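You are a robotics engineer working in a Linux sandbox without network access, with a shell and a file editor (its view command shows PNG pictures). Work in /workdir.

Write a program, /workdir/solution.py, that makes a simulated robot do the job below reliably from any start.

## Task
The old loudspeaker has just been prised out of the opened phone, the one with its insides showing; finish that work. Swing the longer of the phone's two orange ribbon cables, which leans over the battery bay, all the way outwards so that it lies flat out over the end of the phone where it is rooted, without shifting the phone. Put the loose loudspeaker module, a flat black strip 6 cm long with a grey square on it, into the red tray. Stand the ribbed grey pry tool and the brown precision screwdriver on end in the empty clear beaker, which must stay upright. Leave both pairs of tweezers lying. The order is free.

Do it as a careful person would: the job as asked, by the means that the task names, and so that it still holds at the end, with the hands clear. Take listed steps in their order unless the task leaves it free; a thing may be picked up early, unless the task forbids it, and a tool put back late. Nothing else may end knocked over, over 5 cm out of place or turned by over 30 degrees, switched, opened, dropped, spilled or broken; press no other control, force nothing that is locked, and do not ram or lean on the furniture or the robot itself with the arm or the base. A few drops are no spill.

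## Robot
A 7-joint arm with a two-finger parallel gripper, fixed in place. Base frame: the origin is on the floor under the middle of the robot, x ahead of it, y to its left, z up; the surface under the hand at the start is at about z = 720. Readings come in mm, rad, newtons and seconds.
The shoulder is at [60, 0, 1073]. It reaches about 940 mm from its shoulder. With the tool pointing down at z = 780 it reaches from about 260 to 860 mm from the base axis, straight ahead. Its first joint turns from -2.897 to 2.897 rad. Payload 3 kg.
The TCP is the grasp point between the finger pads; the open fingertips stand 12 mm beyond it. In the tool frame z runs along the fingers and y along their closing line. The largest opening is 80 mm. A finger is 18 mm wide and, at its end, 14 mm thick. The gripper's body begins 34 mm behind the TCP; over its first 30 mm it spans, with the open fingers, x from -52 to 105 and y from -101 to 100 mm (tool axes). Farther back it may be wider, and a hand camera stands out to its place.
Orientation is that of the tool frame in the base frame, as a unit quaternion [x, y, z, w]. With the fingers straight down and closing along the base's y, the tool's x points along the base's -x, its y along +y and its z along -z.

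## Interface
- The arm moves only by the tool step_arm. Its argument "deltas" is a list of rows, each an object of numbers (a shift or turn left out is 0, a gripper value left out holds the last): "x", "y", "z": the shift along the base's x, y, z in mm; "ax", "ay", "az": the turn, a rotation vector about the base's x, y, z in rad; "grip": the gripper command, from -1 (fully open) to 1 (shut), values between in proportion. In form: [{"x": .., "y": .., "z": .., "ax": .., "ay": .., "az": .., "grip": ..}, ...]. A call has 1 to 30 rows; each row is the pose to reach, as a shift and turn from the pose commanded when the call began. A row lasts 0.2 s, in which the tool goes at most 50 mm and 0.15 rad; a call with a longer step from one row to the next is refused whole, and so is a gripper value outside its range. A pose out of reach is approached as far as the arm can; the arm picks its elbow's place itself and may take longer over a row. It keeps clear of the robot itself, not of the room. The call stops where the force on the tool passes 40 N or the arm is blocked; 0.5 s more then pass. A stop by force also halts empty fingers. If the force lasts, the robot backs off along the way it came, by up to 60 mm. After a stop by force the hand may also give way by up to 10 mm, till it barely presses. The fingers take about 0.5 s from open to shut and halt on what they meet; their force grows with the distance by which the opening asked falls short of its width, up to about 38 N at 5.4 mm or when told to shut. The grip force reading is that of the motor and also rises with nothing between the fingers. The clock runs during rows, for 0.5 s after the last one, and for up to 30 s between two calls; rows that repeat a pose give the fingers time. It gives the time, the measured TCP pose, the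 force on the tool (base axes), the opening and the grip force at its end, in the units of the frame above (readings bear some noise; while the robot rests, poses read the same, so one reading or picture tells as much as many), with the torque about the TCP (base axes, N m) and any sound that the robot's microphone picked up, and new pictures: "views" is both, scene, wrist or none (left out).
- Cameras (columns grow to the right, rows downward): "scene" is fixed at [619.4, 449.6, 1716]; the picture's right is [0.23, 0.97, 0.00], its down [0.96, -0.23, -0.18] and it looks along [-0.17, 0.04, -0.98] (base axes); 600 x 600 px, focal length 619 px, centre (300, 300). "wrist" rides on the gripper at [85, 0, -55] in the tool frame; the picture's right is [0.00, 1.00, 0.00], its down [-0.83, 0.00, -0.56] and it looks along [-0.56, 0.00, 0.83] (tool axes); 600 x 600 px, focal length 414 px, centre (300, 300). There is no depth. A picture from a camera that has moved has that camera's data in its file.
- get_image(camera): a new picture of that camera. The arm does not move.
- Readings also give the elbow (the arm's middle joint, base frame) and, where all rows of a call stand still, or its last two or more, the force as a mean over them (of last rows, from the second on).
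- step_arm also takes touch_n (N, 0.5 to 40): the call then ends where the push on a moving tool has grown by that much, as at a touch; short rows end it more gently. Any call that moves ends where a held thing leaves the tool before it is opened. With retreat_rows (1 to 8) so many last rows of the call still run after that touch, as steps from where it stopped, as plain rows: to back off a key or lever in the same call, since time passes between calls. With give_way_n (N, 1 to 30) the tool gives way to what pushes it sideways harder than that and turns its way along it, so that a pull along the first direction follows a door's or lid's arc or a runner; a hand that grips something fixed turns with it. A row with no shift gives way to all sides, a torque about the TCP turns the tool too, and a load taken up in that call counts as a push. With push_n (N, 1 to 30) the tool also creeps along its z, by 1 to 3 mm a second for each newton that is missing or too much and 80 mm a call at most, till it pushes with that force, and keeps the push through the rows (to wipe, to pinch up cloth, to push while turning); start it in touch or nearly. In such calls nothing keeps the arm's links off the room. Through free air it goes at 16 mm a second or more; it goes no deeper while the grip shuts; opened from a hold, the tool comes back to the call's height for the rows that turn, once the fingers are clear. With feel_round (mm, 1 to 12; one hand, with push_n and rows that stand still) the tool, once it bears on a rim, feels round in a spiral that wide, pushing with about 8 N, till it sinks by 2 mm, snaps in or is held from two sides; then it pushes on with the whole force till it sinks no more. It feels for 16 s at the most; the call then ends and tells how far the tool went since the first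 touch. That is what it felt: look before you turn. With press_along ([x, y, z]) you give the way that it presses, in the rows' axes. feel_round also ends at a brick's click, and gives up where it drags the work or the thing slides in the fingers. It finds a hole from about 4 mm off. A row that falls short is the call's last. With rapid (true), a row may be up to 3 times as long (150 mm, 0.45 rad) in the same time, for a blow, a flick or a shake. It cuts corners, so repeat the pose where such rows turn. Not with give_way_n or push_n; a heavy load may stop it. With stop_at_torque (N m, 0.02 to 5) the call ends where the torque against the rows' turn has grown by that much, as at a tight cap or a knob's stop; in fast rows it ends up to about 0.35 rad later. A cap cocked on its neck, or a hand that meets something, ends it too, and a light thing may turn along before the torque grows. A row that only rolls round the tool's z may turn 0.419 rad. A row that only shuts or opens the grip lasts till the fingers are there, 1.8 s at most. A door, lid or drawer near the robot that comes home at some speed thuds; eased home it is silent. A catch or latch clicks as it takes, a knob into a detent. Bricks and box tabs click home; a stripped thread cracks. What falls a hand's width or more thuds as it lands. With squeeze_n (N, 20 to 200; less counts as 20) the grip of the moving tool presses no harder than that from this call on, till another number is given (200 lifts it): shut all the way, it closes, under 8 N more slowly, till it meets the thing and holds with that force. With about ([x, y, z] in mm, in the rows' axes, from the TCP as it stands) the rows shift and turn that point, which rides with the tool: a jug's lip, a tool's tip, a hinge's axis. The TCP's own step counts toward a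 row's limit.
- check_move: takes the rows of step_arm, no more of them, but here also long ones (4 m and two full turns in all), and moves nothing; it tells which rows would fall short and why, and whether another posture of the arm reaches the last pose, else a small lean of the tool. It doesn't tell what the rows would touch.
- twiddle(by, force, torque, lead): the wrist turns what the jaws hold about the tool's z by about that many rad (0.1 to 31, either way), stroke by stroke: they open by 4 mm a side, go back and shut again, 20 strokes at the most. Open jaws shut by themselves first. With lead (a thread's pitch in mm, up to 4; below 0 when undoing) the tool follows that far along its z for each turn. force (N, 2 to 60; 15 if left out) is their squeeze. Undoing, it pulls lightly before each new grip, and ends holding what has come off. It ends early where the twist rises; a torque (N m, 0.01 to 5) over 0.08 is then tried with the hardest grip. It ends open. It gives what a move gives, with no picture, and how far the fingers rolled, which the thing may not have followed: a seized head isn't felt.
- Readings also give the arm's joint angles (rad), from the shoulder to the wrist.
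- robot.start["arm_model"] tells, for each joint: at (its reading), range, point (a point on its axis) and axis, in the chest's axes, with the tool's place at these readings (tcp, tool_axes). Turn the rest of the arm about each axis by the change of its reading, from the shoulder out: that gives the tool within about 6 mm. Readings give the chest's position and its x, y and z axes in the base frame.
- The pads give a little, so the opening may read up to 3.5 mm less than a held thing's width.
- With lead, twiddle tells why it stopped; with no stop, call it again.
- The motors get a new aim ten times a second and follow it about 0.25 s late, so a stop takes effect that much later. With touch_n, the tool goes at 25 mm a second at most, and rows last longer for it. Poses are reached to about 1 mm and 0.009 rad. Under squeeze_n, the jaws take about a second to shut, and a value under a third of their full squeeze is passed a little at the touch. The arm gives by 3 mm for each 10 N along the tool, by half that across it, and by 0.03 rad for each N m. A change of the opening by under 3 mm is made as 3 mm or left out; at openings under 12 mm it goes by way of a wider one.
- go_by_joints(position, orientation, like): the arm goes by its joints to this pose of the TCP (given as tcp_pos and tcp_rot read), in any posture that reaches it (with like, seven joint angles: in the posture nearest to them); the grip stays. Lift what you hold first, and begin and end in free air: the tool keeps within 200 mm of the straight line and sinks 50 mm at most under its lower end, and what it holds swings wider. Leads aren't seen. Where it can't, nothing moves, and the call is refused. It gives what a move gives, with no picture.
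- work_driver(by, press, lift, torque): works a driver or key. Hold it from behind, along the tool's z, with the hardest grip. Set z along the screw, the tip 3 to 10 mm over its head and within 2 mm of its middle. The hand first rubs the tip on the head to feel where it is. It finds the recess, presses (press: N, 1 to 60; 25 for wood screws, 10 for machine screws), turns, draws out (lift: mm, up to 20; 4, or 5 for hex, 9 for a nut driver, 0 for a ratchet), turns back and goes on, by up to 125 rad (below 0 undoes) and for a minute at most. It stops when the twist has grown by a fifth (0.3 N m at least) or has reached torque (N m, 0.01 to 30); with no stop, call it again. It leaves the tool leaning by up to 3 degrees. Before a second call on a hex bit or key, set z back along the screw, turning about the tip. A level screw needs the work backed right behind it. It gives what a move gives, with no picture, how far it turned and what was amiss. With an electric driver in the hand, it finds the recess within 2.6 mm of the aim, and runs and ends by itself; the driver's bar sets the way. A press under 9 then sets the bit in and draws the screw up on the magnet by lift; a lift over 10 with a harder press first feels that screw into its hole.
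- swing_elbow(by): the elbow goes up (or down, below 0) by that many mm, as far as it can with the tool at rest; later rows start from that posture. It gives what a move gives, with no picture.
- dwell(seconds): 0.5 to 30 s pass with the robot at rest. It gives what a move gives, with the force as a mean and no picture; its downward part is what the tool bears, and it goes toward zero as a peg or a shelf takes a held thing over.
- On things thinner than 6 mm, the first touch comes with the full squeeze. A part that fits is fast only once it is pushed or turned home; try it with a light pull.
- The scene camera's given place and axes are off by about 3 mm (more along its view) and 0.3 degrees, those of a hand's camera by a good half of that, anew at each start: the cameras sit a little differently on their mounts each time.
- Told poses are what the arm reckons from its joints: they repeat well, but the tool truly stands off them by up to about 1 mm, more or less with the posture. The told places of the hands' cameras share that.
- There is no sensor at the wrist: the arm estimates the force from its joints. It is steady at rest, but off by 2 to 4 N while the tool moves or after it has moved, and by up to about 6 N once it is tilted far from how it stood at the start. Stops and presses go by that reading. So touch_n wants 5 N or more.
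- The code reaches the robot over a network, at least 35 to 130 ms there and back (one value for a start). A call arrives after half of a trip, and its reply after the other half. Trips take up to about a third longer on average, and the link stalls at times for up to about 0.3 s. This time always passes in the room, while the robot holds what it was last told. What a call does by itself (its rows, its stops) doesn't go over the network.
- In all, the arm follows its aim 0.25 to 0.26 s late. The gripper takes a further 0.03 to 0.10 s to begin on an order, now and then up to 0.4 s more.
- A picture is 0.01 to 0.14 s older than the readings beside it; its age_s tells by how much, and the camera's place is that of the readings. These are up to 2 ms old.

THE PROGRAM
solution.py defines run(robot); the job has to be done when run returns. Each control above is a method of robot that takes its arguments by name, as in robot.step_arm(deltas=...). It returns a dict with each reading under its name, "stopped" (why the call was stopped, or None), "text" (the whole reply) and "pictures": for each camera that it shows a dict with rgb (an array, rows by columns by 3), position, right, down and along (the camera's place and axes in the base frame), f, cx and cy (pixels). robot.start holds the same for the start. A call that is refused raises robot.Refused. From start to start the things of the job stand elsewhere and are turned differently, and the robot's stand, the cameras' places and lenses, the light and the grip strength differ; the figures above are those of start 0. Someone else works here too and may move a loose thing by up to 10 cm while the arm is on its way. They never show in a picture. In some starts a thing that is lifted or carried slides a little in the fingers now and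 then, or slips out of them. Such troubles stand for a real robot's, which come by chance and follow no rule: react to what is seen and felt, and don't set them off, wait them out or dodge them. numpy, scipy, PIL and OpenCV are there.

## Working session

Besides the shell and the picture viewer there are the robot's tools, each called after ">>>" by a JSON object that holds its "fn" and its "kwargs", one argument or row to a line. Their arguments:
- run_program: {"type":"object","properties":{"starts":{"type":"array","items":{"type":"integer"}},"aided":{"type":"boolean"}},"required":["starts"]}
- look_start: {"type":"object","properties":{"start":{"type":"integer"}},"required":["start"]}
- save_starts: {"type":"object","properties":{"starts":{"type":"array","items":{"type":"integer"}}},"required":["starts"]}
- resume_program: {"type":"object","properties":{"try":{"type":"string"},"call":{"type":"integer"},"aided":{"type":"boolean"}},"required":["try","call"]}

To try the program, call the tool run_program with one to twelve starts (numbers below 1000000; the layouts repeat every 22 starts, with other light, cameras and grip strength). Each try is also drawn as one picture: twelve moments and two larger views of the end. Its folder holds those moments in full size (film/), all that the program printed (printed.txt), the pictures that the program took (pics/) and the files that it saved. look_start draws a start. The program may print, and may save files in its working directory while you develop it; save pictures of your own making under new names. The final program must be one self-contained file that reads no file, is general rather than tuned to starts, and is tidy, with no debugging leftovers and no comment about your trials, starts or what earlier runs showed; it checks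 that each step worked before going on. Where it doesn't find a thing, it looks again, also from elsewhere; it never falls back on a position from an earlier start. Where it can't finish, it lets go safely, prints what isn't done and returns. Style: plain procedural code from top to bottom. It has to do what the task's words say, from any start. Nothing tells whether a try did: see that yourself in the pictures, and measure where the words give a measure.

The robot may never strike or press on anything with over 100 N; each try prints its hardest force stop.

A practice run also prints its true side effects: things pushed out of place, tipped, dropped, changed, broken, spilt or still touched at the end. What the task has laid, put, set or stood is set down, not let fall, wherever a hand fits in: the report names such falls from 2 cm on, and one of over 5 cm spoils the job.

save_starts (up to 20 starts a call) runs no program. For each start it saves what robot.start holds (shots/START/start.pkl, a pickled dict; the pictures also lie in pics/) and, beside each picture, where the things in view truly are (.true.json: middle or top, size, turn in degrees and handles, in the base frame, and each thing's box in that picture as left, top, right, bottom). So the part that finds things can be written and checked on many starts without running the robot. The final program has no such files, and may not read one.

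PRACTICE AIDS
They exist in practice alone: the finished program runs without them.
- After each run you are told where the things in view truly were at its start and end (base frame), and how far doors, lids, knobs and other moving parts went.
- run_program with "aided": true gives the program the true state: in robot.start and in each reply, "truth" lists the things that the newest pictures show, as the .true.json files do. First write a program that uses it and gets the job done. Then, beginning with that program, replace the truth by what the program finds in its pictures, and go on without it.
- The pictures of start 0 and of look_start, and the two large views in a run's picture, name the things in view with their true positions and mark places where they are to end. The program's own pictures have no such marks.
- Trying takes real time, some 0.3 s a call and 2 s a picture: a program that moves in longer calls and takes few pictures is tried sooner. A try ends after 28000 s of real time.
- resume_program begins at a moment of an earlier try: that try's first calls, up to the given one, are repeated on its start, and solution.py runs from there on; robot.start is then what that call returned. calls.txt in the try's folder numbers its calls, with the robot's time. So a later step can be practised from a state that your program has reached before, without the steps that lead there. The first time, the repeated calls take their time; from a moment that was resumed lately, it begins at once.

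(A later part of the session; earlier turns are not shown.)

>>> {"fn": "run_program", "kwargs": {
  "starts": [158,159,160,161,162,163,164,165,166,167,168]
}}

```text
start 158: the program ran to its end; ended at 342 s after 142 calls; force stops 0; side effects: none; picture: runs/054_start158/film.png
truly, at the start (base frame, mm): wide orange flat cable middle [421.0, 400.0, 734.0], turned to 158.0 degrees (shut 0.0, open 180.0); old loudspeaker module middle [537.0, 450.0, 722.0], turned -90.0 degrees; red job tray middle [661.0, 235.0, 745.0], turned 94.0 degrees; ribbed pry tool middle [401.0, 635.0, 724.0], turned 171.0 degrees; clear water beaker middle [627.0, 497.0, 778.0], turned -66.0 degrees; precision screwdriver middle [439.0, 594.0, 726.0], turned -37.0 degrees; wide cable plug middle [424.0, 453.0, 764.0], turned to -11.0 degrees (shut -25.0, open 1.0); wide cable middle middle [423.0, 428.0, 747.0], turned to -7.1 degrees (shut -25.0, open 1.0); short brown flat cable middle [371.0, 406.0, 723.0], turned to -0.0 degrees (shut 0.0, open 100.0); old phone battery middle [458.0, 284.0, 722.0], turned -136.0 degrees; old phone battery lead middle [480.0, 335.0, 723.0], turned to -0.1 degrees (shut -10.0, open 170.0); old phone battery pull tab middle [487.0, 256.0, 722.0], turned to -9.0 degrees (shut -9.0, open 180.0); opened phone middle [396.0, 433.0, 724.0], turned -92.0 degrees; front camera module middle [480.0, 406.0, 722.0], turned -57.0 degrees
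truly, at the end (base frame, mm): wide orange flat cable middle [426.0, 366.0, 727.0], turned to 0.4 degrees (shut 0.0, open 180.0); old loudspeaker module middle [662.0, 233.0, 726.0], turned -145.0 degrees; red job tray middle [661.0, 235.0, 745.0], turned 94.0 degrees; ribbed pry tool middle [632.0, 493.0, 793.0], turned 141.0 degrees; clear water beaker middle [627.0, 497.0, 778.0], turned -66.0 degrees; precision screwdriver middle [636.0, 503.0, 776.0], turned 37.0 degrees; swivel cap middle [650.0, 514.0, 831.0], turned to 9.4 degrees (shut 0.0, open 360.0); small steel bracket middle [492.0, 470.0, 720.0], turned -90.0 degrees; white pry card middle [519.0, 563.0, 720.0], turned -90.0 degrees; blue flux box middle [561.0, 644.0, 750.0], turned -46.0 degrees; solder paste box middle [529.0, 663.0, 738.0], turned -115.0 degrees; sim eject pin middle [467.0, 606.0, 720.0], turned -90.0 degrees; wipes box middle [602.0, 705.0, 761.0], turned -47.0 degrees; old phone battery lead middle [480.0, 335.0, 723.0], turned to -0.1 degrees (shut -10.0, open 170.0); clear parts tub middle [560.0, 698.0, 750.0], turned -46.0 degrees; opened phone middle [396.0, 434.0, 724.0], turned -92.0 degrees
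truly, parts that move: wide orange flat cable turns from 0 (shut) to 180 (open) degrees: 158 at the start, 0.4 to 158 on the way, 0.4 at the end; wide cable plug turns from -25 (shut) to 1 (open) degrees: -11 at the start, -25 to 1 on the way, 1 at the end; wide cable middle turns from -25 (shut) to 1 (open) degrees: -7.1 at the start, -25 to -4.4 on the way, -4.4 at the end; short brown flat cable turns from 0 (shut) to 100 (open) degrees: -0 at the start, -0 to -0 on the way, -0 at the end; old phone battery lead turns from -10 (shut) to 170 (open) degrees: -0.1 at the start, -0.1 to -0.1 on the way, -0.1 at the end; old phone battery pull tab turns from -9 (shut) to 180 (open) degrees: -9 at the start, -9 to -9 on the way, -9 at the end; ports drawer slides from 0 (shut) to 105 (open) mm: 0 at the start, 0 to 0 on the way, 0 at the end; swivel cap turns from 0 (shut) to 360 (open) degrees: 0 at the start, -3.1 to 9.4 on the way, 9.4 at the end
All done.

start 159: the program ran to its end; ended at 388 s after 158 calls; force stops 0; side effects: none; picture: runs/054_start159/film.png
truly, at the start (base frame, mm): wide orange flat cable middle [371.0, 450.0, 734.0], turned to 158.0 degrees (shut 0.0, open 180.0); old loudspeaker module middle [487.0, 500.0, 722.0], turned -90.0 degrees; red job tray middle [585.0, 330.0, 745.0], turned -90.0 degrees; ribbed pry tool middle [351.0, 685.0, 724.0], turned 171.0 degrees; clear water beaker middle [516.0, 551.0, 778.0], turned -178.0 degrees; precision screwdriver middle [388.0, 644.0, 726.0], turned -37.0 degrees; wide cable plug middle [374.0, 504.0, 764.0], turned to -11.0 degrees (shut -25.0, open 1.0); short brown flat cable middle [321.0, 456.0, 723.0], turned to -0.0 degrees (shut 0.0, open 100.0);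 wide cable middle middle [373.0, 478.0, 747.0], turned to -7.1 degrees (shut -25.0, open 1.0); opened phone middle [346.0, 483.0, 724.0], turned -92.0 degrees
truly, at the end (base frame, mm): old loudspeaker module middle [586.0, 331.0, 726.0], turned -30.0 degrees; red job tray middle [585.0, 330.0, 745.0], turned -90.0 degrees; ribbed pry tool middle [522.0, 569.0, 799.0], turned -84.0 degrees; clear water beaker middle [516.0, 551.0, 778.0], turned -178.0 degrees; precision screwdriver middle [512.0, 568.0, 777.0], turned 111.0 degrees; swivel cap middle [508.0, 579.0, 835.0], turned to -5.2 degrees (shut 0.0, open 360.0); small steel bracket middle [442.0, 520.0, 720.0], turned -90.0 degrees; white pry card middle [469.0, 613.0, 720.0], turned -90.0 degrees; front camera module middle [430.0, 456.0, 722.0], turned -57.0 degrees; blue flux box middle [511.0, 694.0, 750.0], turned -46.0 degrees; opened phone middle [346.0, 483.0, 724.0], turned -92.0 degrees; sim eject pin middle [417.0, 656.0, 720.0], turned -90.0 degrees; old phone battery lead middle [430.0, 385.0, 723.0], turned to -0.1 degrees (shut -10.0, open 170.0); solder paste box middle [478.0, 714.0, 738.0], turned -115.0 degrees; fine tweezer leaf middle [335.0, 618.0, 724.0], turned to 8.2 degrees (shut 0.0, open 8.0); fine tweezers middle [343.0, 625.0, 724.0], turned 0.0 degrees
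truly, parts that move: wide orange flat cable turns from 0 (shut) to 180 (open) degrees: 158 at the start, 0.5 to 158 on the way, 0.5 at the end; wide cable plug turns from -25 (shut) to 1 (open) degrees: -11 at the start, -25 to -7.1 on the way, -7.1 at the end; short brown flat cable turns from 0 (shut) to 100 (open) degrees: -0 at the start, -0 to -0 on the way, -0 at the end; wide cable middle turns from -25 (shut) to 1 (open) degrees: -7.1 at the start, -25 to -0.5 on the way, -0.5 at the end; old phone battery pull tab turns from -9 (shut) to 180 (open) degrees: -9 at the start, -9 to -9 on the way, -9 at the end; old phone battery lead turns from -10 (shut) to 170 (open) degrees: -0.1 at the start, -0.1 to -0.1 on the way, -0.1 at the end; ports drawer slides from 0 (shut) to 105 (open) mm: 0 at the start, 0 to 0 on the way, 0 at the end; swivel cap turns from 0 (shut) to 360 (open) degrees: 0 at the start, -8.9 to 3.4 on the way, -5.2 at the end
All done.

start 160: the program ran to its end; ended at 374 s after 155 calls; force stops 0; side effects: none; picture: runs/054_start160/film.png
truly, at the start (base frame, mm): wide orange flat cable middle [471.0, 450.0, 734.0], turned to 158.0 degrees (shut 0.0, open 180.0); old loudspeaker module middle [587.0, 500.0, 722.0], turned -90.0 degrees; red job tray middle [685.0, 330.0, 745.0], turned -90.0 degrees; ribbed pry tool middle [451.0, 685.0, 724.0], turned 171.0 degrees; clear water beaker middle [665.0, 582.0, 778.0], turned -103.0 degrees; precision screwdriver middle [488.0, 644.0, 726.0], turned -37.0 degrees
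truly, at the end (base frame, mm): wide orange flat cable middle [476.0, 416.0, 727.0], turned to -0.0 degrees (shut 0.0, open 180.0); old loudspeaker module middle [686.0, 331.0, 726.0], turned -90.0 degrees; red job tray middle [685.0, 330.0, 745.0], turned -90.0 degrees; ribbed pry tool middle [676.0, 601.0, 800.0], turned -158.0 degrees; clear water beaker middle [665.0, 582.0, 778.0], turned -103.0 degrees; precision screwdriver middle [679.0, 585.0, 777.0], turned 18.0 degrees; swivel cap middle [692.0, 589.0, 834.0], turned to 0.2 degrees (shut 0.0, open 360.0); white pry card middle [569.0, 613.0, 720.0], turned -90.0 degrees; blue flux box middle [611.0, 694.0, 750.0], turned -46.0 degrees; small steel bracket middle [542.0, 520.0, 720.0], turned -90.0 degrees; solder paste box middle [578.0, 714.0, 738.0], turned -115.0 degrees; front camera module middle [530.0, 456.0, 722.0], turned -57.0 degrees; sim eject pin middle [517.0, 656.0, 720.0], turned -90.0 degrees; wipes box middle [652.0, 755.0, 761.0], turned -47.0 degrees; clear parts tub middle [610.0, 748.0, 750.0], turned -46.0 degrees; navy tin lid middle [549.0, 733.0, 736.0], turned -90.0 degrees
truly, parts that move: wide orange flat cable turns from 0 (shut) to 180 (open) degrees: 158 at the start, -0 to 158 on the way, -0 at the end; short brown flat cable turns from 0 (shut) to 100 (open) degrees: -0 at the start, -0 to -0 on the way, -0 at the end; old phone battery pull tab turns from -9 (shut) to 180 (open) degrees: -9 at the start, -9 to -9 on the way, -9 at the end; wide cable middle turns from -25 (shut) to 1 (open) degrees: -7.1 at the start, -25 to -0.2 on the way, -0.2 at the end; wide cable plug turns from -25 (shut) to 1 (open) degrees: -11 at the start, -25 to -6.1 on the way, -6.1 at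 the end; old phone battery lead turns from -10 (shut) to 170 (open) degrees: -0.1 at the start, -0.1 to -0.1 on the way, -0.1 at the end; swivel cap turns from 0 (shut) to 360 (open) degrees: 0 at the start, -7 to 0.2 on the way, 0.2 at the end; fine tweezer leaf turns from 0 (shut) to 8 (open) degrees: 8.2 at the start, 8.2 to 8.2 on the way, 8.2 at the end
stand_tool: the pry tool does not show where it was
check_tool: the pry tool does not stand in the beaker
All done.

start 161: the program ran to its end; ended at 355 s after 141 calls; force stops 0; side effects: none; picture: runs/054_start161/film.png
truly, at the start (base frame, mm): wide orange flat cable middle [371.0, 400.0, 734.0], turned to 158.0 degrees (shut 0.0, open 180.0); old loudspeaker module middle [487.0, 450.0, 722.0], turned -90.0 degrees; red job tray middle [782.0, 188.0, 745.0], turned 93.0 degrees; ribbed pry tool middle [351.0, 635.0, 724.0], turned 171.0 degrees; clear water beaker middle [585.0, 491.0, 778.0], turned 61.0 degrees; precision screwdriver middle [388.0, 594.0, 726.0], turned -37.0 degrees
truly, at the end (base frame, mm): wide orange flat cable middle [376.0, 366.0, 727.0], turned to 0.8 degrees (shut 0.0, open 180.0); old loudspeaker module middle [782.0, 188.0, 726.0], turned -147.0 degrees; red job tray middle [782.0, 188.0, 745.0], turned 93.0 degrees; ribbed pry tool middle [584.0, 504.0, 794.0], turned -147.0 degrees; clear water beaker middle [585.0, 491.0, 778.0], turned 61.0 degrees; precision screwdriver middle [583.0, 488.0, 769.0], turned 38.0 degrees; swivel cap middle [608.0, 508.0, 818.0], turned to 10.0 degrees (shut 0.0, open 360.0); small steel bracket middle [442.0, 470.0, 720.0], turned -90.0 degrees; white pry card middle [469.0, 563.0, 720.0],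 turned -90.0 degrees; front camera module middle [430.0, 406.0, 722.0], turned -57.0 degrees; blue flux box middle [511.0, 644.0, 750.0], turned -46.0 degrees; teal phone middle [735.0, 440.0, 724.0], turned -94.0 degrees; solder paste box middle [478.0, 664.0, 738.0], turned -115.0 degrees; sim eject pin middle [417.0, 606.0, 720.0], turned -90.0 degrees; red phone middle [735.0, 550.0, 724.0], turned -82.0 degrees; wipes box middle [552.0, 705.0, 761.0], turned -47.0 degrees
truly, parts that move: wide orange flat cable turns from 0 (shut) to 180 (open) degrees: 158 at the start, 0.8 to 158 on the way, 0.8 at the end; short brown flat cable turns from 0 (shut) to 100 (open) degrees: -0 at the start, -0 to -0 on the way, -0 at the end; wide cable plug turns from -25 (shut) to 1 (open) degrees: -11 at the start, -25 to 1 on the way, 1 at the end; wide cable middle turns from -25 (shut) to 1 (open) degrees: -7.1 at the start, -25 to -5 on the way, -5 at the end; fine tweezer leaf turns from 0 (shut) to 8 (open) degrees: 8.2 at the start, 8.2 to 8.2 on the way, 8.2 at the end; old phone battery pull tab turns from -9 (shut) to 180 (open) degrees: -9 at the start, -9 to -9 on the way, -9 at the end; swivel cap turns from 0 (shut) to 360 (open) degrees: 0 at the start, 0 to 16.7 on the way, 10 at the end; perforated tweezer leaf turns from 0 (shut) to 2 (open) degrees: 1.7 at the start, 1.7 to 1.7 on the way, 1.7 at the end
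All done.

start 162: the program ran to its end; ended at 443 s after 167 calls; force stops 0; side effects: none; picture: runs/054_start162/film.png
truly, at the start (base frame, mm): wide orange flat cable middle [421.0, 400.0, 734.0], turned to 158.0 degrees (shut 0.0, open 180.0); old loudspeaker module middle [537.0, 450.0, 722.0], turned -90.0 degrees; red job tray middle [823.0, 224.0, 745.0], turned 74.0 degrees; ribbed pry tool middle [401.0, 635.0, 724.0], turned 171.0 degrees; clear water beaker middle [640.0, 510.0, 778.0], turned -90.0 degrees; precision screwdriver middle [439.0, 594.0, 726.0], turned -37.0 degrees; wide cable plug middle [424.0, 453.0, 764.0], turned to -11.0 degrees (shut -25.0, open 1.0); wide cable middle middle [423.0, 428.0, 747.0], turned to -7.1 degrees (shut -25.0, open 1.0); old phone battery lead middle [480.0, 335.0, 723.0], turned to -0.1 degrees (shut -10.0, open 170.0); old phone battery middle [458.0, 284.0, 722.0], turned -136.0 degrees; old phone battery pull tab middle [487.0, 256.0, 722.0], turned to -9.0 degrees (shut -9.0, open 180.0); front camera module middle [480.0, 406.0, 722.0], turned -57.0 degrees; short brown flat cable middle [371.0, 406.0, 723.0], turned to -0.0 degrees (shut 0.0, open 100.0); opened phone middle [396.0, 433.0, 724.0], turned -92.0 degrees; small steel bracket middle [492.0, 470.0, 720.0], turned -90.0 degrees
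truly, at the end (base frame, mm): wide orange flat cable middle [426.0, 366.0, 728.0], turned to 3.0 degrees (shut 0.0, open 180.0); old loudspeaker module middle [823.0, 224.0, 726.0], turned -45.0 degrees; red job tray middle [823.0, 224.0, 745.0], turned 74.0 degrees; ribbed pry tool middle [643.0, 516.0, 793.0], turned -116.0 degrees; clear water beaker middle [640.0, 510.0, 778.0], turned -90.0 degrees; precision screwdriver middle [651.0, 501.0, 777.0], turned -37.0 degrees; swivel cap middle [663.0, 492.0, 833.0], turned to -7.4 degrees (shut 0.0, open 360.0); white pry card middle [519.0, 563.0, 720.0], turned -90.0 degrees; blue flux box middle [561.0, 644.0, 750.0], turned -46.0 degrees; small steel bracket middle [492.0, 470.0, 720.0], turned -90.0 degrees; solder paste box middle [529.0, 663.0, 738.0], turned -115.0 degrees; wipes box middle [602.0, 705.0, 761.0], turned -47.0 degrees; sim eject pin middle [467.0, 606.0, 720.0], turned -90.0 degrees; clear parts tub middle [560.0, 698.0, 750.0], turned -46.0 degrees; red phone middle [785.0, 550.0, 724.0], turned -82.0 degrees; teal phone middle [785.0, 440.0, 724.0], turned -94.0 degrees
truly, parts that move: wide orange flat cable turns from 0 (shut) to 180 (open) degrees: 158 at the start, 3 to 158 on the way, 3 at the end; wide cable plug turns from -25 (shut) to 1 (open) degrees: -11 at the start, -25 to 1 on the way, 1 at the end; wide cable middle turns from -25 (shut) to 1 (open) degrees: -7.1 at the start, -25 to -7.1 on the way, -8.6 at the end; old phone battery lead turns from -10 (shut) to 170 (open) degrees: -0.1 at the start, -0.1 to -0.1 on the way, -0.1 at the end; old phone battery pull tab turns from -9 (shut) to 180 (open) degrees: -9 at the start, -9 to -9 on the way, -9 at the end; short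 brown flat cable turns from 0 (shut) to 100 (open) degrees: -0 at the start, -0 to -0 on the way, -0 at the end; swivel cap turns from 0 (shut) to 360 (open) degrees: 0 at the start, -8.2 to 6.8 on the way, -7.4 at the end; fine tweezer leaf turns from 0 (shut) to 8 (open) degrees: 8.2 at the start, 8.2 to 8.2 on the way, 8.2 at the end
stand_tool: the screwdriver does not show where it was
check_tool: the screwdriver does not stand in the beaker
All done.

start 163: the program ran to its end; ended at 376 s after 149 calls; force stops 0; side effects: none; picture: runs/054_start163/film.png
truly, at the start (base frame, mm): wide orange flat cable middle [545.0, 91.0, 734.0], turned to 158.0 degrees (shut 0.0, open 180.0); old loudspeaker module middle [663.0, 45.0, 722.0], turned -135.0 degrees; red job tray middle [702.0, -323.0, 745.0], turned -117.0 degrees; ribbed pry tool middle [697.0, 272.0, 724.0], turned 126.0 degrees; clear water beaker middle [769.0, 60.0, 778.0], turned -24.0 degrees; precision screwdriver middle [694.0, 216.0, 726.0], turned -82.0 degrees; ports drawer middle [436.0, -270.0, 839.0], slid to 0.0 (shut 0.0, open 105.0); old phone battery pull tab middle [490.0, -56.0, 722.0], turned to -9.0 degrees (shut -9.0, open 180.0); old phone battery middle [489.0, -17.0, 722.0], turned 180.0 degrees; old phone battery lead middle [541.0, 4.0, 723.0], turned to -0.1 degrees (shut -10.0, open 170.0); wide cable plug middle [585.0, 127.0, 764.0], turned to -11.0 degrees (shut -25.0, open 1.0); wide cable middle middle [566.0, 110.0, 747.0], turned to -7.1 degrees (shut -25.0, open 1.0); front camera module middle [591.0, 54.0, 722.0], turned -102.0 degrees; cameras drawer middle [374.0, -332.0, 839.0], slid to 0.0 (shut 0.0, open 105.0); short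 brown flat cable middle [514.0, 131.0, 723.0], turned to -0.0 degrees (shut 0.0, open 100.0); small steel bracket middle [645.0, 91.0, 720.0], turned -135.0 degrees
truly, at the end (base frame, mm): wide orange flat cable middle [524.0, 64.0, 727.0], turned to 1.3 degrees (shut 0.0, open 180.0); old loudspeaker module middle [702.0, -323.0, 726.0], turned 153.0 degrees; red job tray middle [702.0, -323.0, 745.0], turned -117.0 degrees; ribbed pry tool middle [788.0, 57.0, 799.0], turned -155.0 degrees; clear water beaker middle [769.0, 60.0, 778.0], turned -24.0 degrees; precision screwdriver middle [779.0, 67.0, 776.0], turned 22.0 degrees; swivel cap middle [794.0, 74.0, 832.0], turned to -6.3 degrees (shut 0.0, open 360.0); white pry card middle [730.0, 137.0, 720.0], turned -135.0 degrees; blue flux box middle [817.0, 165.0, 750.0], turned -91.0 degrees; small steel bracket middle [645.0, 91.0, 720.0], turned -135.0 degrees; solder paste box middle [807.0, 202.0, 738.0], turned -160.0 degrees; front camera module middle [591.0, 54.0, 722.0], turned -102.0 degrees; sim eject pin middle [723.0, 204.0, 720.0], turned -135.0 degrees; wipes box middle [889.0, 179.0, 761.0], turned -92.0 degrees; clear parts tub middle [854.0, 204.0, 750.0], turned -91.0 degrees; navy tin lid middle [800.0, 236.0, 736.0], turned -135.0 degrees
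truly, parts that move: wide orange flat cable turns from 0 (shut) to 180 (open) degrees: 158 at the start, 1.3 to 158 on the way, 1.3 at the end; ports drawer slides from 0 (shut) to 105 (open) mm: 0 at the start, 0 to 0 on the way, 0 at the end; old phone battery pull tab turns from -9 (shut) to 180 (open) degrees: -9 at the start, -9 to -9 on the way, -9 at the end; old phone battery lead turns from -10 (shut) to 170 (open) degrees: -0.1 at the start, -0.1 to -0.1 on the way, -0.1 at the end; wide cable plug turns from -25 (shut) to 1 (open) degrees: -11 at the start, -25 to 1 on the way, 1 at the end; wide cable middle turns from -25 (shut) to 1 (open) degrees: -7.1 at the start, -25 to -5.9 on the way, -5.9 at the end; cameras drawer slides from 0 (shut) to 105 (open) mm: 0 at the start, 0 to 0 on the way, 0 at the end; short brown flat cable turns from 0 (shut) to 100 (open) degrees: -0 at the start, -0 to -0 on the way, -0 at the end
All done.

start 164: the program ran to its end; ended at 424 s after 169 calls; force stops 0; side effects: none; picture: runs/054_start164/film.png
truly, at the start (base frame, mm): wide orange flat cable middle [371.0, 400.0, 734.0], turned to 158.0 degrees (shut 0.0, open 180.0); old loudspeaker module middle [487.0, 450.0, 722.0], turned -90.0 degrees; red job tray middle [763.0, 138.0, 745.0], turned 168.0 degrees; ribbed pry tool middle [351.0, 635.0, 724.0], turned 171.0 degrees; clear water beaker middle [591.0, 541.0, 778.0], turned 86.0 degrees; precision screwdriver middle [388.0, 594.0, 726.0], turned -37.0 degrees; wide cable plug middle [374.0, 454.0, 764.0], turned to -11.0 degrees (shut -25.0, open 1.0); wide cable middle middle [373.0, 428.0, 747.0], turned to -7.1 degrees (shut -25.0, open 1.0); short brown flat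 cable middle [321.0, 406.0, 723.0], turned to -0.0 degrees (shut 0.0, open 100.0); opened phone middle [346.0, 433.0, 724.0], turned -92.0 degrees; old phone battery lead middle [430.0, 335.0, 723.0], turned to -0.1 degrees (shut -10.0, open 170.0); front camera module middle [430.0, 406.0, 722.0], turned -57.0 degrees; old phone battery middle [408.0, 284.0, 722.0], turned -136.0 degrees
truly, at the end (base frame, mm): wide orange flat cable middle [376.0, 366.0, 727.0], turned to 1.7 degrees (shut 0.0, open 180.0); old loudspeaker module middle [739.0, 143.0, 726.0], turned -102.0 degrees; red job tray middle [763.0, 138.0, 745.0], turned 168.0 degrees; ribbed pry tool middle [604.0, 552.0, 798.0], turned -167.0 degrees; clear water beaker middle [591.0, 541.0, 778.0], turned 86.0 degrees; precision screwdriver middle [606.0, 543.0, 777.0], turned 1.0 degrees; swivel cap middle [619.0, 543.0, 834.0], turned to -5.1 degrees (shut 0.0, open 360.0); blue flux box middle [511.0, 644.0, 750.0], turned -46.0 degrees; white pry card middle [469.0, 563.0, 720.0], turned -90.0 degrees; wipes box middle [552.0, 705.0, 761.0], turned -47.0 degrees; solder paste box middle [478.0, 664.0, 738.0], turned -115.0 degrees; clear parts tub middle [510.0, 698.0, 750.0], turned -46.0 degrees; black port tester middle [552.0, 705.0, 736.0], turned -44.0 degrees; sim eject pin middle [417.0, 606.0, 720.0], turned -90.0 degrees; navy tin lid middle [449.0, 683.0, 736.0], turned -90.0 degrees; amber heat tape roll middle [483.0, 708.0, 740.0], turned -90.0 degrees
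truly, parts that move: wide orange flat cable turns from 0 (shut) to 180 (open) degrees: 158 at the start, 1.7 to 158 on the way, 1.7 at the end; wide cable plug turns from -25 (shut) to 1 (open) degrees: -11 at the start, -25 to 1 on the way, 1 at the end; wide cable middle turns from -25 (shut) to 1 (open) degrees: -7.1 at the start, -25 to -6.5 on the way, -6.5 at the end; short brown flat cable turns from 0 (shut) to 100 (open) degrees: -0 at the start, -0 to -0 on the way, -0 at the end; old phone battery lead turns from -10 (shut) to 170 (open) degrees: -0.1 at the start, -0.1 to -0.1 on the way, -0.1 at the end; ports drawer slides from 0 (shut) to 105 (open) mm: 0 at the start, 0 to 0 on the way, 0 at the end; old phone battery pull tab turns from -9 (shut) to 180 (open) degrees: -9 at the start, -9 to -9 on the way, -9 at the end; brackets drawer slides from 0 (shut) to 105 (open) mm: 0 at the start, 0 to 0 on the way, 0 at the end
stow_speaker: it slipped out of the fingers
check_speaker: the loudspeaker is not in the tray
All done.

start 165: the program ran to its end; ended at 399 s after 165 calls; force stops 0; side effects: none; picture: runs/054_start165/film.png
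truly, at the start (base frame, mm): wide orange flat cable middle [471.0, 400.0, 734.0], turned to 158.0 degrees (shut 0.0, open 180.0); old loudspeaker module middle [587.0, 450.0, 722.0], turned -90.0 degrees; red job tray middle [685.0, 280.0, 745.0], turned -90.0 degrees; ribbed pry tool middle [451.0, 635.0, 724.0], turned 171.0 degrees; clear water beaker middle [675.0, 487.0, 778.0], turned 51.0 degrees; precision screwdriver middle [488.0, 594.0, 726.0], turned -37.0 degrees; wide cable plug middle [474.0, 454.0, 764.0], turned to -11.0 degrees (shut -25.0, open 1.0); wide cable middle middle [473.0, 428.0, 747.0], turned to -7.1 degrees (shut -25.0, open 1.0); short brown flat cable middle [421.0, 406.0, 723.0], turned to -0.0 degrees (shut 0.0, open 100.0); opened phone middle [446.0, 433.0, 724.0], turned -92.0 degrees; front camera module middle [530.0, 406.0, 722.0], turned -57.0 degrees; fine tweezer leaf middle [435.0, 568.0, 724.0], turned to 8.2 degrees (shut 0.0, open 8.0); fine tweezers middle [443.0, 575.0, 724.0], turned 1.0 degrees; old phone battery lead middle [530.0, 335.0, 723.0], turned to -0.1 degrees (shut -10.0, open 170.0); small steel bracket middle [542.0, 470.0, 720.0], turned -90.0 degrees; old phone battery middle [508.0, 284.0, 722.0], turned -136.0 degrees
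truly, at the end (base frame, mm): wide orange flat cable middle [476.0, 366.0, 727.0], turned to 1.0 degrees (shut 0.0, open 180.0); old loudspeaker module middle [738.0, 251.0, 726.0], turned -131.0 degrees; red job tray middle [685.0, 280.0, 745.0], turned -90.0 degrees; ribbed pry tool middle [696.0, 493.0, 800.0], turned -128.0 degrees; clear water beaker middle [675.0, 487.0, 778.0], turned 51.0 degrees; precision screwdriver middle [681.0, 496.0, 776.0], turned 55.0 degrees; swivel cap middle [692.0, 510.0, 832.0], turned to -1.3 degrees (shut 0.0, open 360.0); small steel bracket middle [542.0, 470.0, 720.0], turned -90.0 degrees; white pry card middle [569.0, 563.0, 720.0], turned -90.0 degrees; blue flux box middle [618.0, 649.0, 749.0], turned -43.0 degrees; old phone battery lead middle [530.0, 335.0, 723.0], turned to -0.1 degrees (shut -10.0, open 170.0); sim eject pin middle [517.0, 606.0, 720.0], turned -90.0 degrees; solder paste box middle [584.0, 667.0, 738.0], turned -112.0 degrees; opened phone middle [446.0, 433.0, 724.0], turned -92.0 degrees; teal phone middle [835.0, 440.0, 724.0], turned -94.0 degrees; wide cable middle middle [485.0, 336.0, 728.0], turned to -0.9 degrees (shut -25.0, open 1.0)
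truly, parts that move: wide orange flat cable turns from 0 (shut) to 180 (open) degrees: 158 at the start, 1 to 158 on the way, 1 at the end; wide cable plug turns from -25 (shut) to 1 (open) degrees: -11 at the start, -25 to -8.1 on the way, -8.1 at the end; wide cable middle turns from -25 (shut) to 1 (open) degrees: -7.1 at the start, -25 to -0.9 on the way, -0.9 at the end; short brown flat cable turns from 0 (shut) to 100 (open) degrees: -0 at the start, -0 to -0 on the way, -0 at the end; fine tweezer leaf turns from 0 (shut) to 8 (open) degrees: 8.2 at the start, 8.2 to 8.2 on the way, 8.2 at the end; old phone battery lead turns from -10 (shut) to 170 (open) degrees: -0.1 at the start, -0.1 to -0.1 on the way, -0.1 at the end; old phone battery pull tab turns from -9 (shut) to 180 (open) degrees: -9 at the start, -9 to -9 on the way, -9 at the end; ports drawer slides from 0 (shut) to 105 (open) mm: 0 at the start, 0 to 0 on the way, 0 at the end
stand_tool: it slipped out of the fingers
check_tool: the pry tool does not stand in the beaker
All done.

start 166: the program ran to its end; ended at 436 s after 173 calls; force stops 0; side effects: none; picture: runs/054_start166/film.png
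truly, at the start (base frame, mm): wide orange flat cable middle [421.0, 350.0, 734.0], turned to 158.0 degrees (shut 0.0, open 180.0); old loudspeaker module middle [537.0, 400.0, 722.0], turned -90.0 degrees; red job tray middle [678.0, 234.0, 745.0], turned -93.0 degrees; ribbed pry tool middle [401.0, 585.0, 724.0], turned 171.0 degrees; clear water beaker middle [632.0, 484.0, 778.0], turned -131.0 degrees; precision screwdriver middle [438.0, 544.0, 726.0], turned -37.0 degrees; old phone battery pull tab middle [486.0, 206.0, 722.0], turned to -9.0 degrees (shut -9.0, open 180.0); old phone battery middle [458.0, 234.0, 722.0], turned -136.0 degrees; old phone battery lead middle [480.0, 285.0, 723.0], turned to -0.1 degrees (shut -10.0, open 170.0); wide cable plug middle [424.0, 404.0, 764.0], turned to -11.0 degrees (shut -25.0, open 1.0); small parts cabinet middle [595.0, -70.0, 798.0], turned 90.0 degrees; wide cable middle middle [423.0, 378.0, 747.0], turned to -7.1 degrees (shut -25.0, open 1.0); front camera module middle [480.0, 356.0, 722.0], turned -57.0 degrees; short brown flat cable middle [371.0, 356.0, 723.0], turned to -0.0 degrees (shut 0.0, open 100.0); opened phone middle [396.0, 383.0, 724.0], turned -92.0 degrees; small steel bracket middle [492.0, 420.0, 720.0], turned -90.0 degrees
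truly, at the end (base frame, mm): wide orange flat cable middle [426.0, 317.0, 727.0], turned to 0.1 degrees (shut 0.0, open 180.0); red job tray middle [678.0, 234.0, 745.0], turned -93.0 degrees; ribbed pry tool middle [644.0, 502.0, 800.0], turned -167.0 degrees; clear water beaker middle [632.0, 484.0, 778.0], turned -131.0 degrees; precision screwdriver middle [631.0, 478.0, 770.0], turned 30.0 degrees; swivel cap middle [659.0, 494.0, 819.0], turned to -3.2 degrees (shut 0.0, open 360.0); blue flux box middle [561.0, 594.0, 750.0], turned -46.0 degrees; white pry card middle [519.0, 513.0, 720.0], turned -90.0 degrees; small steel bracket middle [492.0, 420.0, 720.0], turned -90.0 degrees; solder paste box middle [528.0, 614.0, 738.0], turned -115.0 degrees; wipes box middle [602.0, 655.0, 761.0], turned -47.0 degrees; sim eject pin middle [467.0, 556.0, 720.0], turned -90.0 degrees; clear parts tub middle [560.0, 648.0, 750.0], turned -46.0 degrees; front camera module middle [480.0, 356.0, 722.0], turned -57.0 degrees; black port tester middle [602.0, 655.0, 736.0], turned -44.0 degrees; navy tin lid middle [499.0, 633.0, 736.0], turned -90.0 degrees
truly, parts that move: wide orange flat cable turns from 0 (shut) to 180 (open) degrees: 158 at the start, 0.1 to 158 on the way, 0.1 at the end; old phone battery pull tab turns from -9 (shut) to 180 (open) degrees: -9 at the start, -9 to -9 on the way, -9 at the end; old phone battery lead turns from -10 (shut) to 170 (open) degrees: -0.1 at the start, -0.1 to -0.1 on the way, -0.1 at the end; wide cable plug turns from -25 (shut) to 1 (open) degrees: -11 at the start, -25 to 1 on the way, 1 at the end; wide cable middle turns from -25 (shut) to 1 (open) degrees: -7.1 at the start, -25 to -3.9 on the way, -3.9 at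 the end; short brown flat cable turns from 0 (shut) to 100 (open) degrees: -0 at the start, -0 to -0 on the way, -0 at the end; swivel cap turns from 0 (shut) to 360 (open) degrees: 0 at the start, -6.2 to 7.9 on the way, -3.2 at the end; fine tweezer leaf turns from 0 (shut) to 8 (open) degrees: 8.2 at the start, 8.2 to 8.2 on the way, 8.2 at the end
stand_tool: it slipped out of the fingers
check_tool: the pry tool does not stand in the beaker
All done.

start 167: the program ran to its end; ended at 408 s after 165 calls; force stops 0; side effects: none; picture: runs/054_start167/film.png
truly, at the start (base frame, mm): wide orange flat cable middle [421.0, 350.0, 734.0], turned to 158.0 degrees (shut 0.0, open 180.0); old loudspeaker module middle [537.0, 400.0, 722.0], turned -90.0 degrees; red job tray middle [675.0, 212.0, 745.0], turned 84.0 degrees; ribbed pry tool middle [401.0, 585.0, 724.0], turned 171.0 degrees; clear water beaker middle [625.0, 388.0, 778.0], turned 170.0 degrees; precision screwdriver middle [438.0, 544.0, 726.0], turned -37.0 degrees; wide cable plug middle [424.0, 404.0, 764.0], turned to -11.0 degrees (shut -25.0, open 1.0); wide cable middle middle [423.0, 378.0, 747.0], turned to -7.1 degrees (shut -25.0, open 1.0); short brown flat cable middle [371.0, 356.0, 723.0], turned to -0.0 degrees (shut 0.0, open 100.0); opened phone middle [396.0, 383.0, 724.0], turned -92.0 degrees; front camera module middle [480.0, 356.0, 722.0], turned -57.0 degrees; old phone battery lead middle [480.0, 285.0, 723.0], turned to -0.1 degrees (shut -10.0, open 170.0); old phone battery middle [458.0, 234.0, 722.0], turned -136.0 degrees; small steel bracket middle [492.0, 420.0, 720.0], turned -90.0 degrees; old phone battery pull tab middle [486.0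, 206.0, 722.0], turned to -9.0 degrees (shut -9.0, open 180.0); fine tweezer leaf middle [385.0, 518.0, 724.0], turned to 8.2 degrees (shut 0.0, open 8.0)
truly, at the end (base frame, mm): wide orange flat cable middle [426.0, 316.0, 727.0], turned to 0.4 degrees (shut 0.0, open 180.0); old loudspeaker module middle [679.0, 237.0, 726.0], turned -6.0 degrees; red job tray middle [675.0, 212.0, 745.0], turned 84.0 degrees; ribbed pry tool middle [634.0, 409.0, 801.0], turned -153.0 degrees; clear water beaker middle [625.0, 388.0, 778.0], turned 170.0 degrees; precision screwdriver middle [635.0, 394.0, 776.0], turned 34.0 degrees; swivel cap middle [649.0, 403.0, 833.0], turned to 13.2 degrees (shut 0.0, open 360.0); old phone battery lead middle [480.0, 285.0, 723.0], turned to -0.1 degrees (shut -10.0, open 170.0); front camera module middle [480.0, 356.0, 722.0], turned -57.0 degrees; old phone battery pull tab middle [486.0, 206.0, 722.0], turned to -9.0 degrees (shut -9.0, open 180.0); old phone battery middle [458.0, 234.0, 722.0], turned -135.0 degrees; wide cable plug middle [443.0, 256.0, 725.0], turned to 1.0 degrees (shut -25.0, open 1.0); small steel bracket middle [492.0, 420.0, 720.0], turned -90.0 degrees; wide cable middle middle [435.0, 286.0, 726.0], turned to -4.3 degrees (shut -25.0, open 1.0); teal phone middle [785.0, 390.0, 724.0], turned -94.0 degrees; white pry card middle [519.0, 513.0, 720.0], turned -90.0 degrees
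truly, parts that move: wide orange flat cable turns from 0 (shut) to 180 (open) degrees: 158 at the start, 0.4 to 158 on the way, 0.4 at the end; wide cable plug turns from -25 (shut) to 1 (open) degrees: -11 at the start, -25 to 1 on the way, 1 at the end; wide cable middle turns from -25 (shut) to 1 (open) degrees: -7.1 at the start, -25 to -4.3 on the way, -4.3 at the end; short brown flat cable turns from 0 (shut) to 100 (open) degrees: -0 at the start, -0 to -0 on the way, -0 at the end; old phone battery lead turns from -10 (shut) to 170 (open) degrees: -0.1 at the start, -0.1 to -0.1 on the way, -0.1 at the end; old phone battery pull tab turns from -9 (shut) to 180 (open) degrees: -9 at the start, -9 to -9 on the way, -9 at the end; fine tweezer leaf turns from 0 (shut) to 8 (open) degrees: 8.2 at the start, 8.2 to 8.2 on the way, 8.2 at the end; ports drawer slides from 0 (shut) to 105 (open) mm: 0 at the start, 0 to 0 on the way, 0 at the end
stow_speaker: it slipped out of the fingers
check_speaker: the loudspeaker is not in the tray
All done.

start 168: the program ran to its end; ended at 381 s after 155 calls; force stops 0; side effects: none; picture: runs/054_start168/film.png
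truly, at the start (base frame, mm): wide orange flat cable middle [321.0, 500.0, 734.0], turned to 158.0 degrees (shut 0.0, open 180.0); old loudspeaker module middle [437.0, 550.0, 722.0], turned -90.0 degrees; red job tray middle [560.0, 369.0, 745.0], turned 85.0 degrees; ribbed pry tool middle [301.0, 735.0, 724.0], turned 171.0 degrees; clear water beaker middle [533.0, 586.0, 778.0], turned -36.0 degrees; precision screwdriver middle [338.0, 694.0, 726.0], turned -37.0 degrees; wide cable plug middle [324.0, 554.0, 764.0], turned to -11.0 degrees (shut -25.0, open 1.0); wide cable middle middle [323.0, 528.0, 747.0], turned to -7.1 degrees (shut -25.0, open 1.0); old phone battery lead middle [380.0, 435.0, 723.0], turned to -0.1 degrees (shut -10.0, open 170.0); old phone battery middle [358.0, 384.0, 722.0], turned -136.0 degrees; old phone battery pull tab middle [386.0, 356.0, 722.0], turned to -9.0 degrees (shut -9.0, open 180.0); front camera module middle [380.0, 506.0, 722.0], turned -57.0 degrees; short brown flat cable middle [271.0, 506.0, 723.0], turned to -0.0 degrees (shut 0.0, open 100.0); opened phone middle [296.0, 533.0, 724.0], turned -92.0 degrees; small steel bracket middle [392.0, 570.0, 720.0], turned -90.0 degrees; swivel cap middle [385.0, 659.0, 728.0], turned to 0.0 degrees (shut 0.0, open 360.0)
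truly, at the end (base frame, mm): wide orange flat cable middle [326.0, 466.0, 727.0], turned to 0.5 degrees (shut 0.0, open 180.0); old loudspeaker module middle [561.0, 368.0, 726.0], turned -79.0 degrees; red job tray middle [560.0, 369.0, 745.0], turned 85.0 degrees; ribbed pry tool middle [541.0, 588.0, 793.0], turned -130.0 degrees; clear water beaker middle [533.0, 586.0, 778.0], turned -36.0 degrees; precision screwdriver middle [538.0, 599.0, 777.0], turned 65.0 degrees; swivel cap middle [544.0, 612.0, 833.0], turned to -7.5 degrees (shut 0.0, open 360.0); small steel bracket middle [392.0, 570.0, 720.0], turned -90.0 degrees; front camera module middle [380.0, 506.0, 722.0], turned -57.0 degrees; white pry card middle [419.0, 663.0, 720.0], turned -90.0 degrees; blue flux box middle [461.0, 744.0, 750.0], turned -46.0 degrees; old phone battery lead middle [380.0, 435.0, 723.0], turned to -0.1 degrees (shut -10.0, open 170.0); teal phone middle [685.0, 540.0, 724.0], turned -94.0 degrees; red phone middle [685.0, 650.0, 724.0], turned -82.0 degrees; sim eject pin middle [367.0, 706.0, 720.0], turned -90.0 degrees; wide cable middle middle [334.0, 436.0, 727.0], turned to -2.5 degrees (shut -25.0, open 1.0)
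truly, parts that move: wide orange flat cable turns from 0 (shut) to 180 (open) degrees: 158 at the start, 0.5 to 158 on the way, 0.5 at the end; wide cable plug turns from -25 (shut) to 1 (open) degrees: -11 at the start, -25 to -2.9 on the way, -2.9 at the end; wide cable middle turns from -25 (shut) to 1 (open) degrees: -7.1 at the start, -25 to -2.5 on the way, -2.5 at the end; old phone battery lead turns from -10 (shut) to 170 (open) degrees: -0.1 at the start, -0.1 to -0.1 on the way, -0.1 at the end; old phone battery pull tab turns from -9 (shut) to 180 (open) degrees: -9 at the start, -9 to -9 on the way, -9 at the end; short brown flat cable turns from 0 (shut) to 100 (open) degrees: -0 at the start, -0 to -0 on the way, -0 at the end; swivel cap turns from 0 (shut) to 360 (open) degrees: 0 at the start, -8.2 to 5.8 on the way, -7.5 at the end; fine tweezer leaf turns from 0 (shut) to 8 (open) degrees: 8.2 at the start, 8.2 to 8.2 on the way, 8.2 at the end
stow_speaker: the loudspeaker does not show where it was
check_speaker: the loudspeaker is not in the tray
All done.
```

View /workdir/runs/054_start166/film.png

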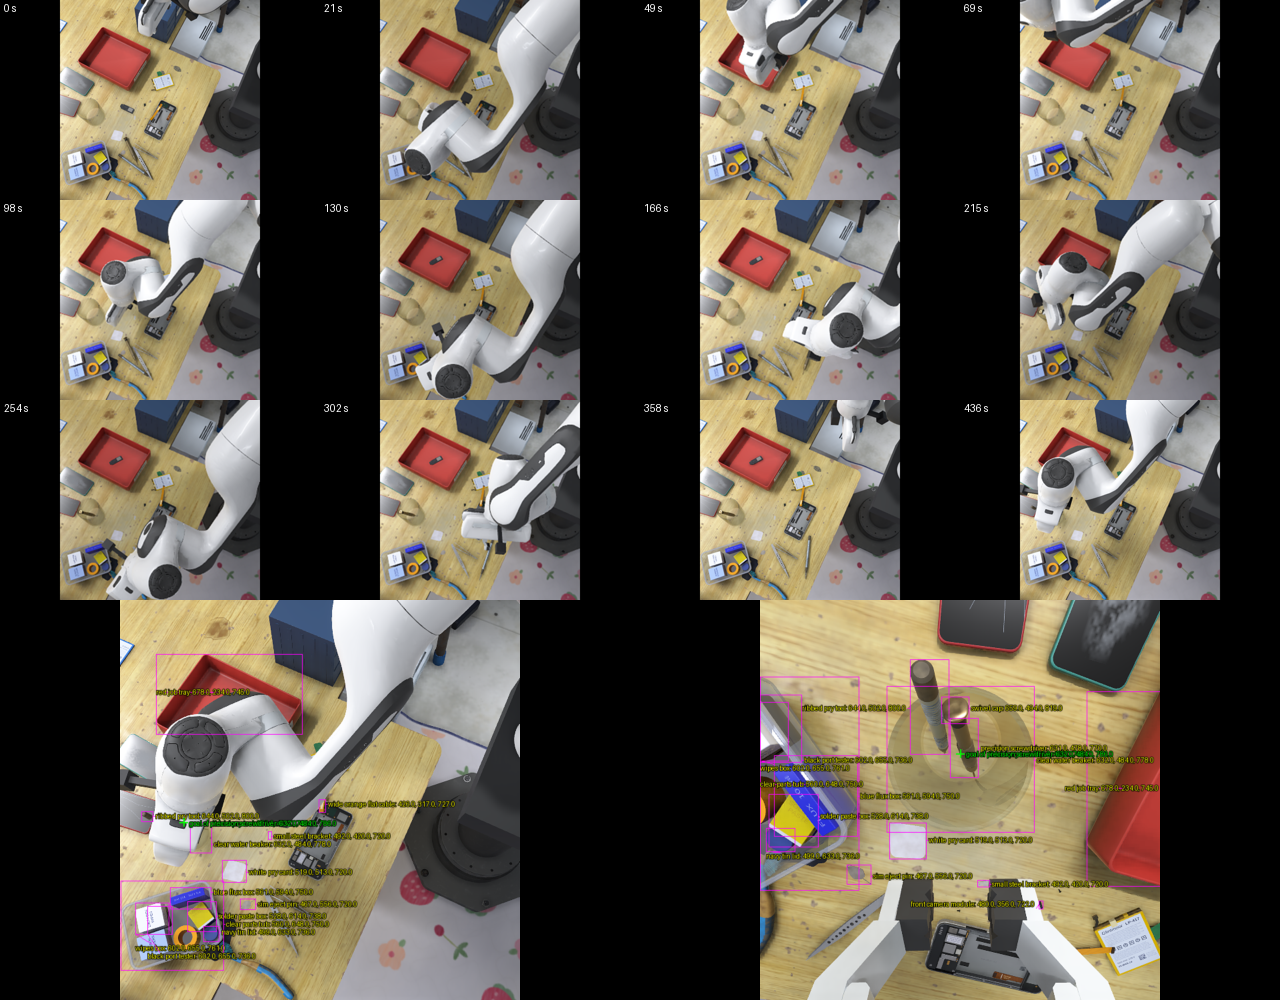

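View /workdir/runs/054_start165/film.png

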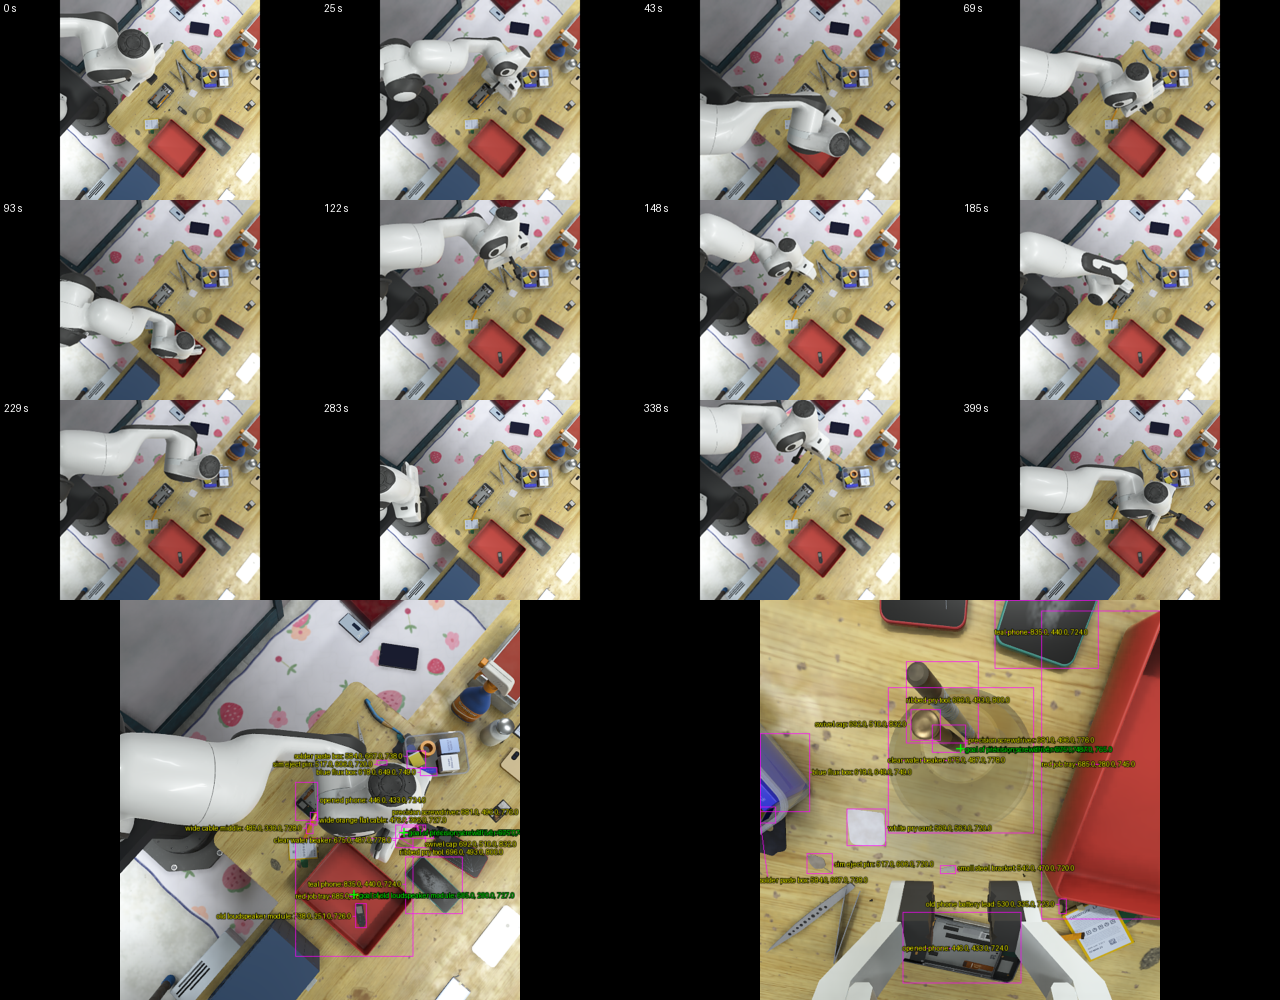

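```bash
cd /workdir && ls runs/054_start165 runs/054_start165/film runs/054_start165/pics | head -120; cat runs/054_start165/calls.txt | cut -c1-170 | sed -n 85,170p
```

```text
runs/054_start165:
calls.txt
film
film.png
pics
printed.txt
solution.py

runs/054_start165/film:
00_0s.png
01_25s.png
02_43s.png
03_69s.png
04_93s.png
05_122s.png
06_148s.png
07_185s.png
08_229s.png
09_283s.png
10_338s.png
11_399s.png

runs/054_start165/pics:
000_scene.json
000_scene.png
000_wrist.json
000_wrist.png
002_scene.json
002_scene.png
005_wrist.json
005_wrist.png
007_wrist.json
007_wrist.png
011_wrist.json
011_wrist.png
023_wrist.json
023_wrist.png
026_scene.json
026_scene.png
029_wrist.json
029_wrist.png
031_wrist.json
031_wrist.png
036_wrist.json
036_wrist.png
056_wrist.json
056_wrist.png
059_scene.json
059_scene.png
062_wrist.json
062_wrist.png
066_wrist.json
066_wrist.png
072_wrist.json
072_wrist.png
085_wrist.json
085_wrist.png
091_wrist.json
091_wrist.png
096_wrist.json
096_wrist.png
103_wrist.json
103_wrist.png
111_wrist.json
111_wrist.png
113_scene.json
113_scene.png
116_wrist.json
116_wrist.png
121_wrist.json
121_wrist.png
127_wrist.json
127_wrist.png
134_wrist.json
134_wrist.png
136_wrist.json
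136_wrist.png
139_wrist.json
139_wrist.png
141_wrist.json
141_wrist.png
143_scene.json
143_scene.png
145_wrist.json
145_wrist.png
150_wrist.json
150_wrist.png
155_wrist.json
155_wrist.png
169_wrist.json
169_wrist.png
172_wrist.json
172_wrist.png
183_wrist.json
183_wrist.png
190_wrist.json
190_wrist.png
192_wrist.json
192_wrist.png
194_wrist.json
194_wrist.png
197_wrist.json
197_wrist.png
199_wrist.json
199_wrist.png
85 210.6 s step_arm
86 210.7 s get_image
87 216.5 s step_arm
88 216.5 s get_image
89 229.0 s step_arm
90 229.0 s get_image
91 240.7 s step_arm
92 242.4 s step_arm
93 247.6 s step_arm
94 247.6 s get_image
95 248.8 s step_arm
96 251.5 s step_arm
97 254.6 s step_arm
98 255.5 s step_arm
99 255.6 s get_image
100 257.7 s step_arm
101 259.5 s step_arm
102 260.7 s step_arm
103 262.2 s step_arm
104 263.7 s step_arm
105 265.5 s step_arm
106 265.5 s get_image
107 268.5 s step_arm
108 268.5 s get_image
109 273.2 s step_arm
110 273.2 s get_image
111 278.9 s step_arm
112 278.9 s get_image
113 282.7 s step_arm
114 282.8 s get_image
115 291.4 s step_arm
116 291.5 s get_image
117 302.7 s step_arm
118 304.5 s step_arm
119 309.6 s step_arm
120 309.7 s get_image
121 310.7 s step_arm
122 313.5 s step_arm
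123 316.2 s step_arm
124 317.4 s step_arm
125 317.4 s get_image
126 319.5 s step_arm
127 321.1 s step_arm
128 324.3 s step_arm
129 327.8 s step_arm
130 329.4 s step_arm
131 332.4 s step_arm
132 333.1 s step_arm
133 334.3 s step_arm
134 335.8 s step_arm
135 337.6 s step_arm
136 340.0 s step_arm
137 340.1 s get_image
138 346.6 s step_arm
139 351.8 s step_arm
140 351.8 s get_image
141 352.9 s step_arm
142 355.7 s step_arm
143 358.4 s step_arm
144 359.6 s step_arm
145 361.1 s step_arm
146 364.7 s step_arm
147 370.1 s step_arm
148 375.5 s step_arm
149 375.5 s get_image
150 377.8 s step_arm
151 379.9 s step_arm
152 381.1 s step_arm
153 382.6 s step_arm
154 383.5 s step_arm
155 386.2 s step_arm
156 386.3 s get_image
157 389.9 s step_arm
158 389.9 s get_image
159 392.6 s step_arm
160 392.7 s get_image
161 395.4 s step_arm
162 395.5 s get_image
163 397.4 s step_arm
164 397.4 s get_image
165 399.4 s step_arm
```

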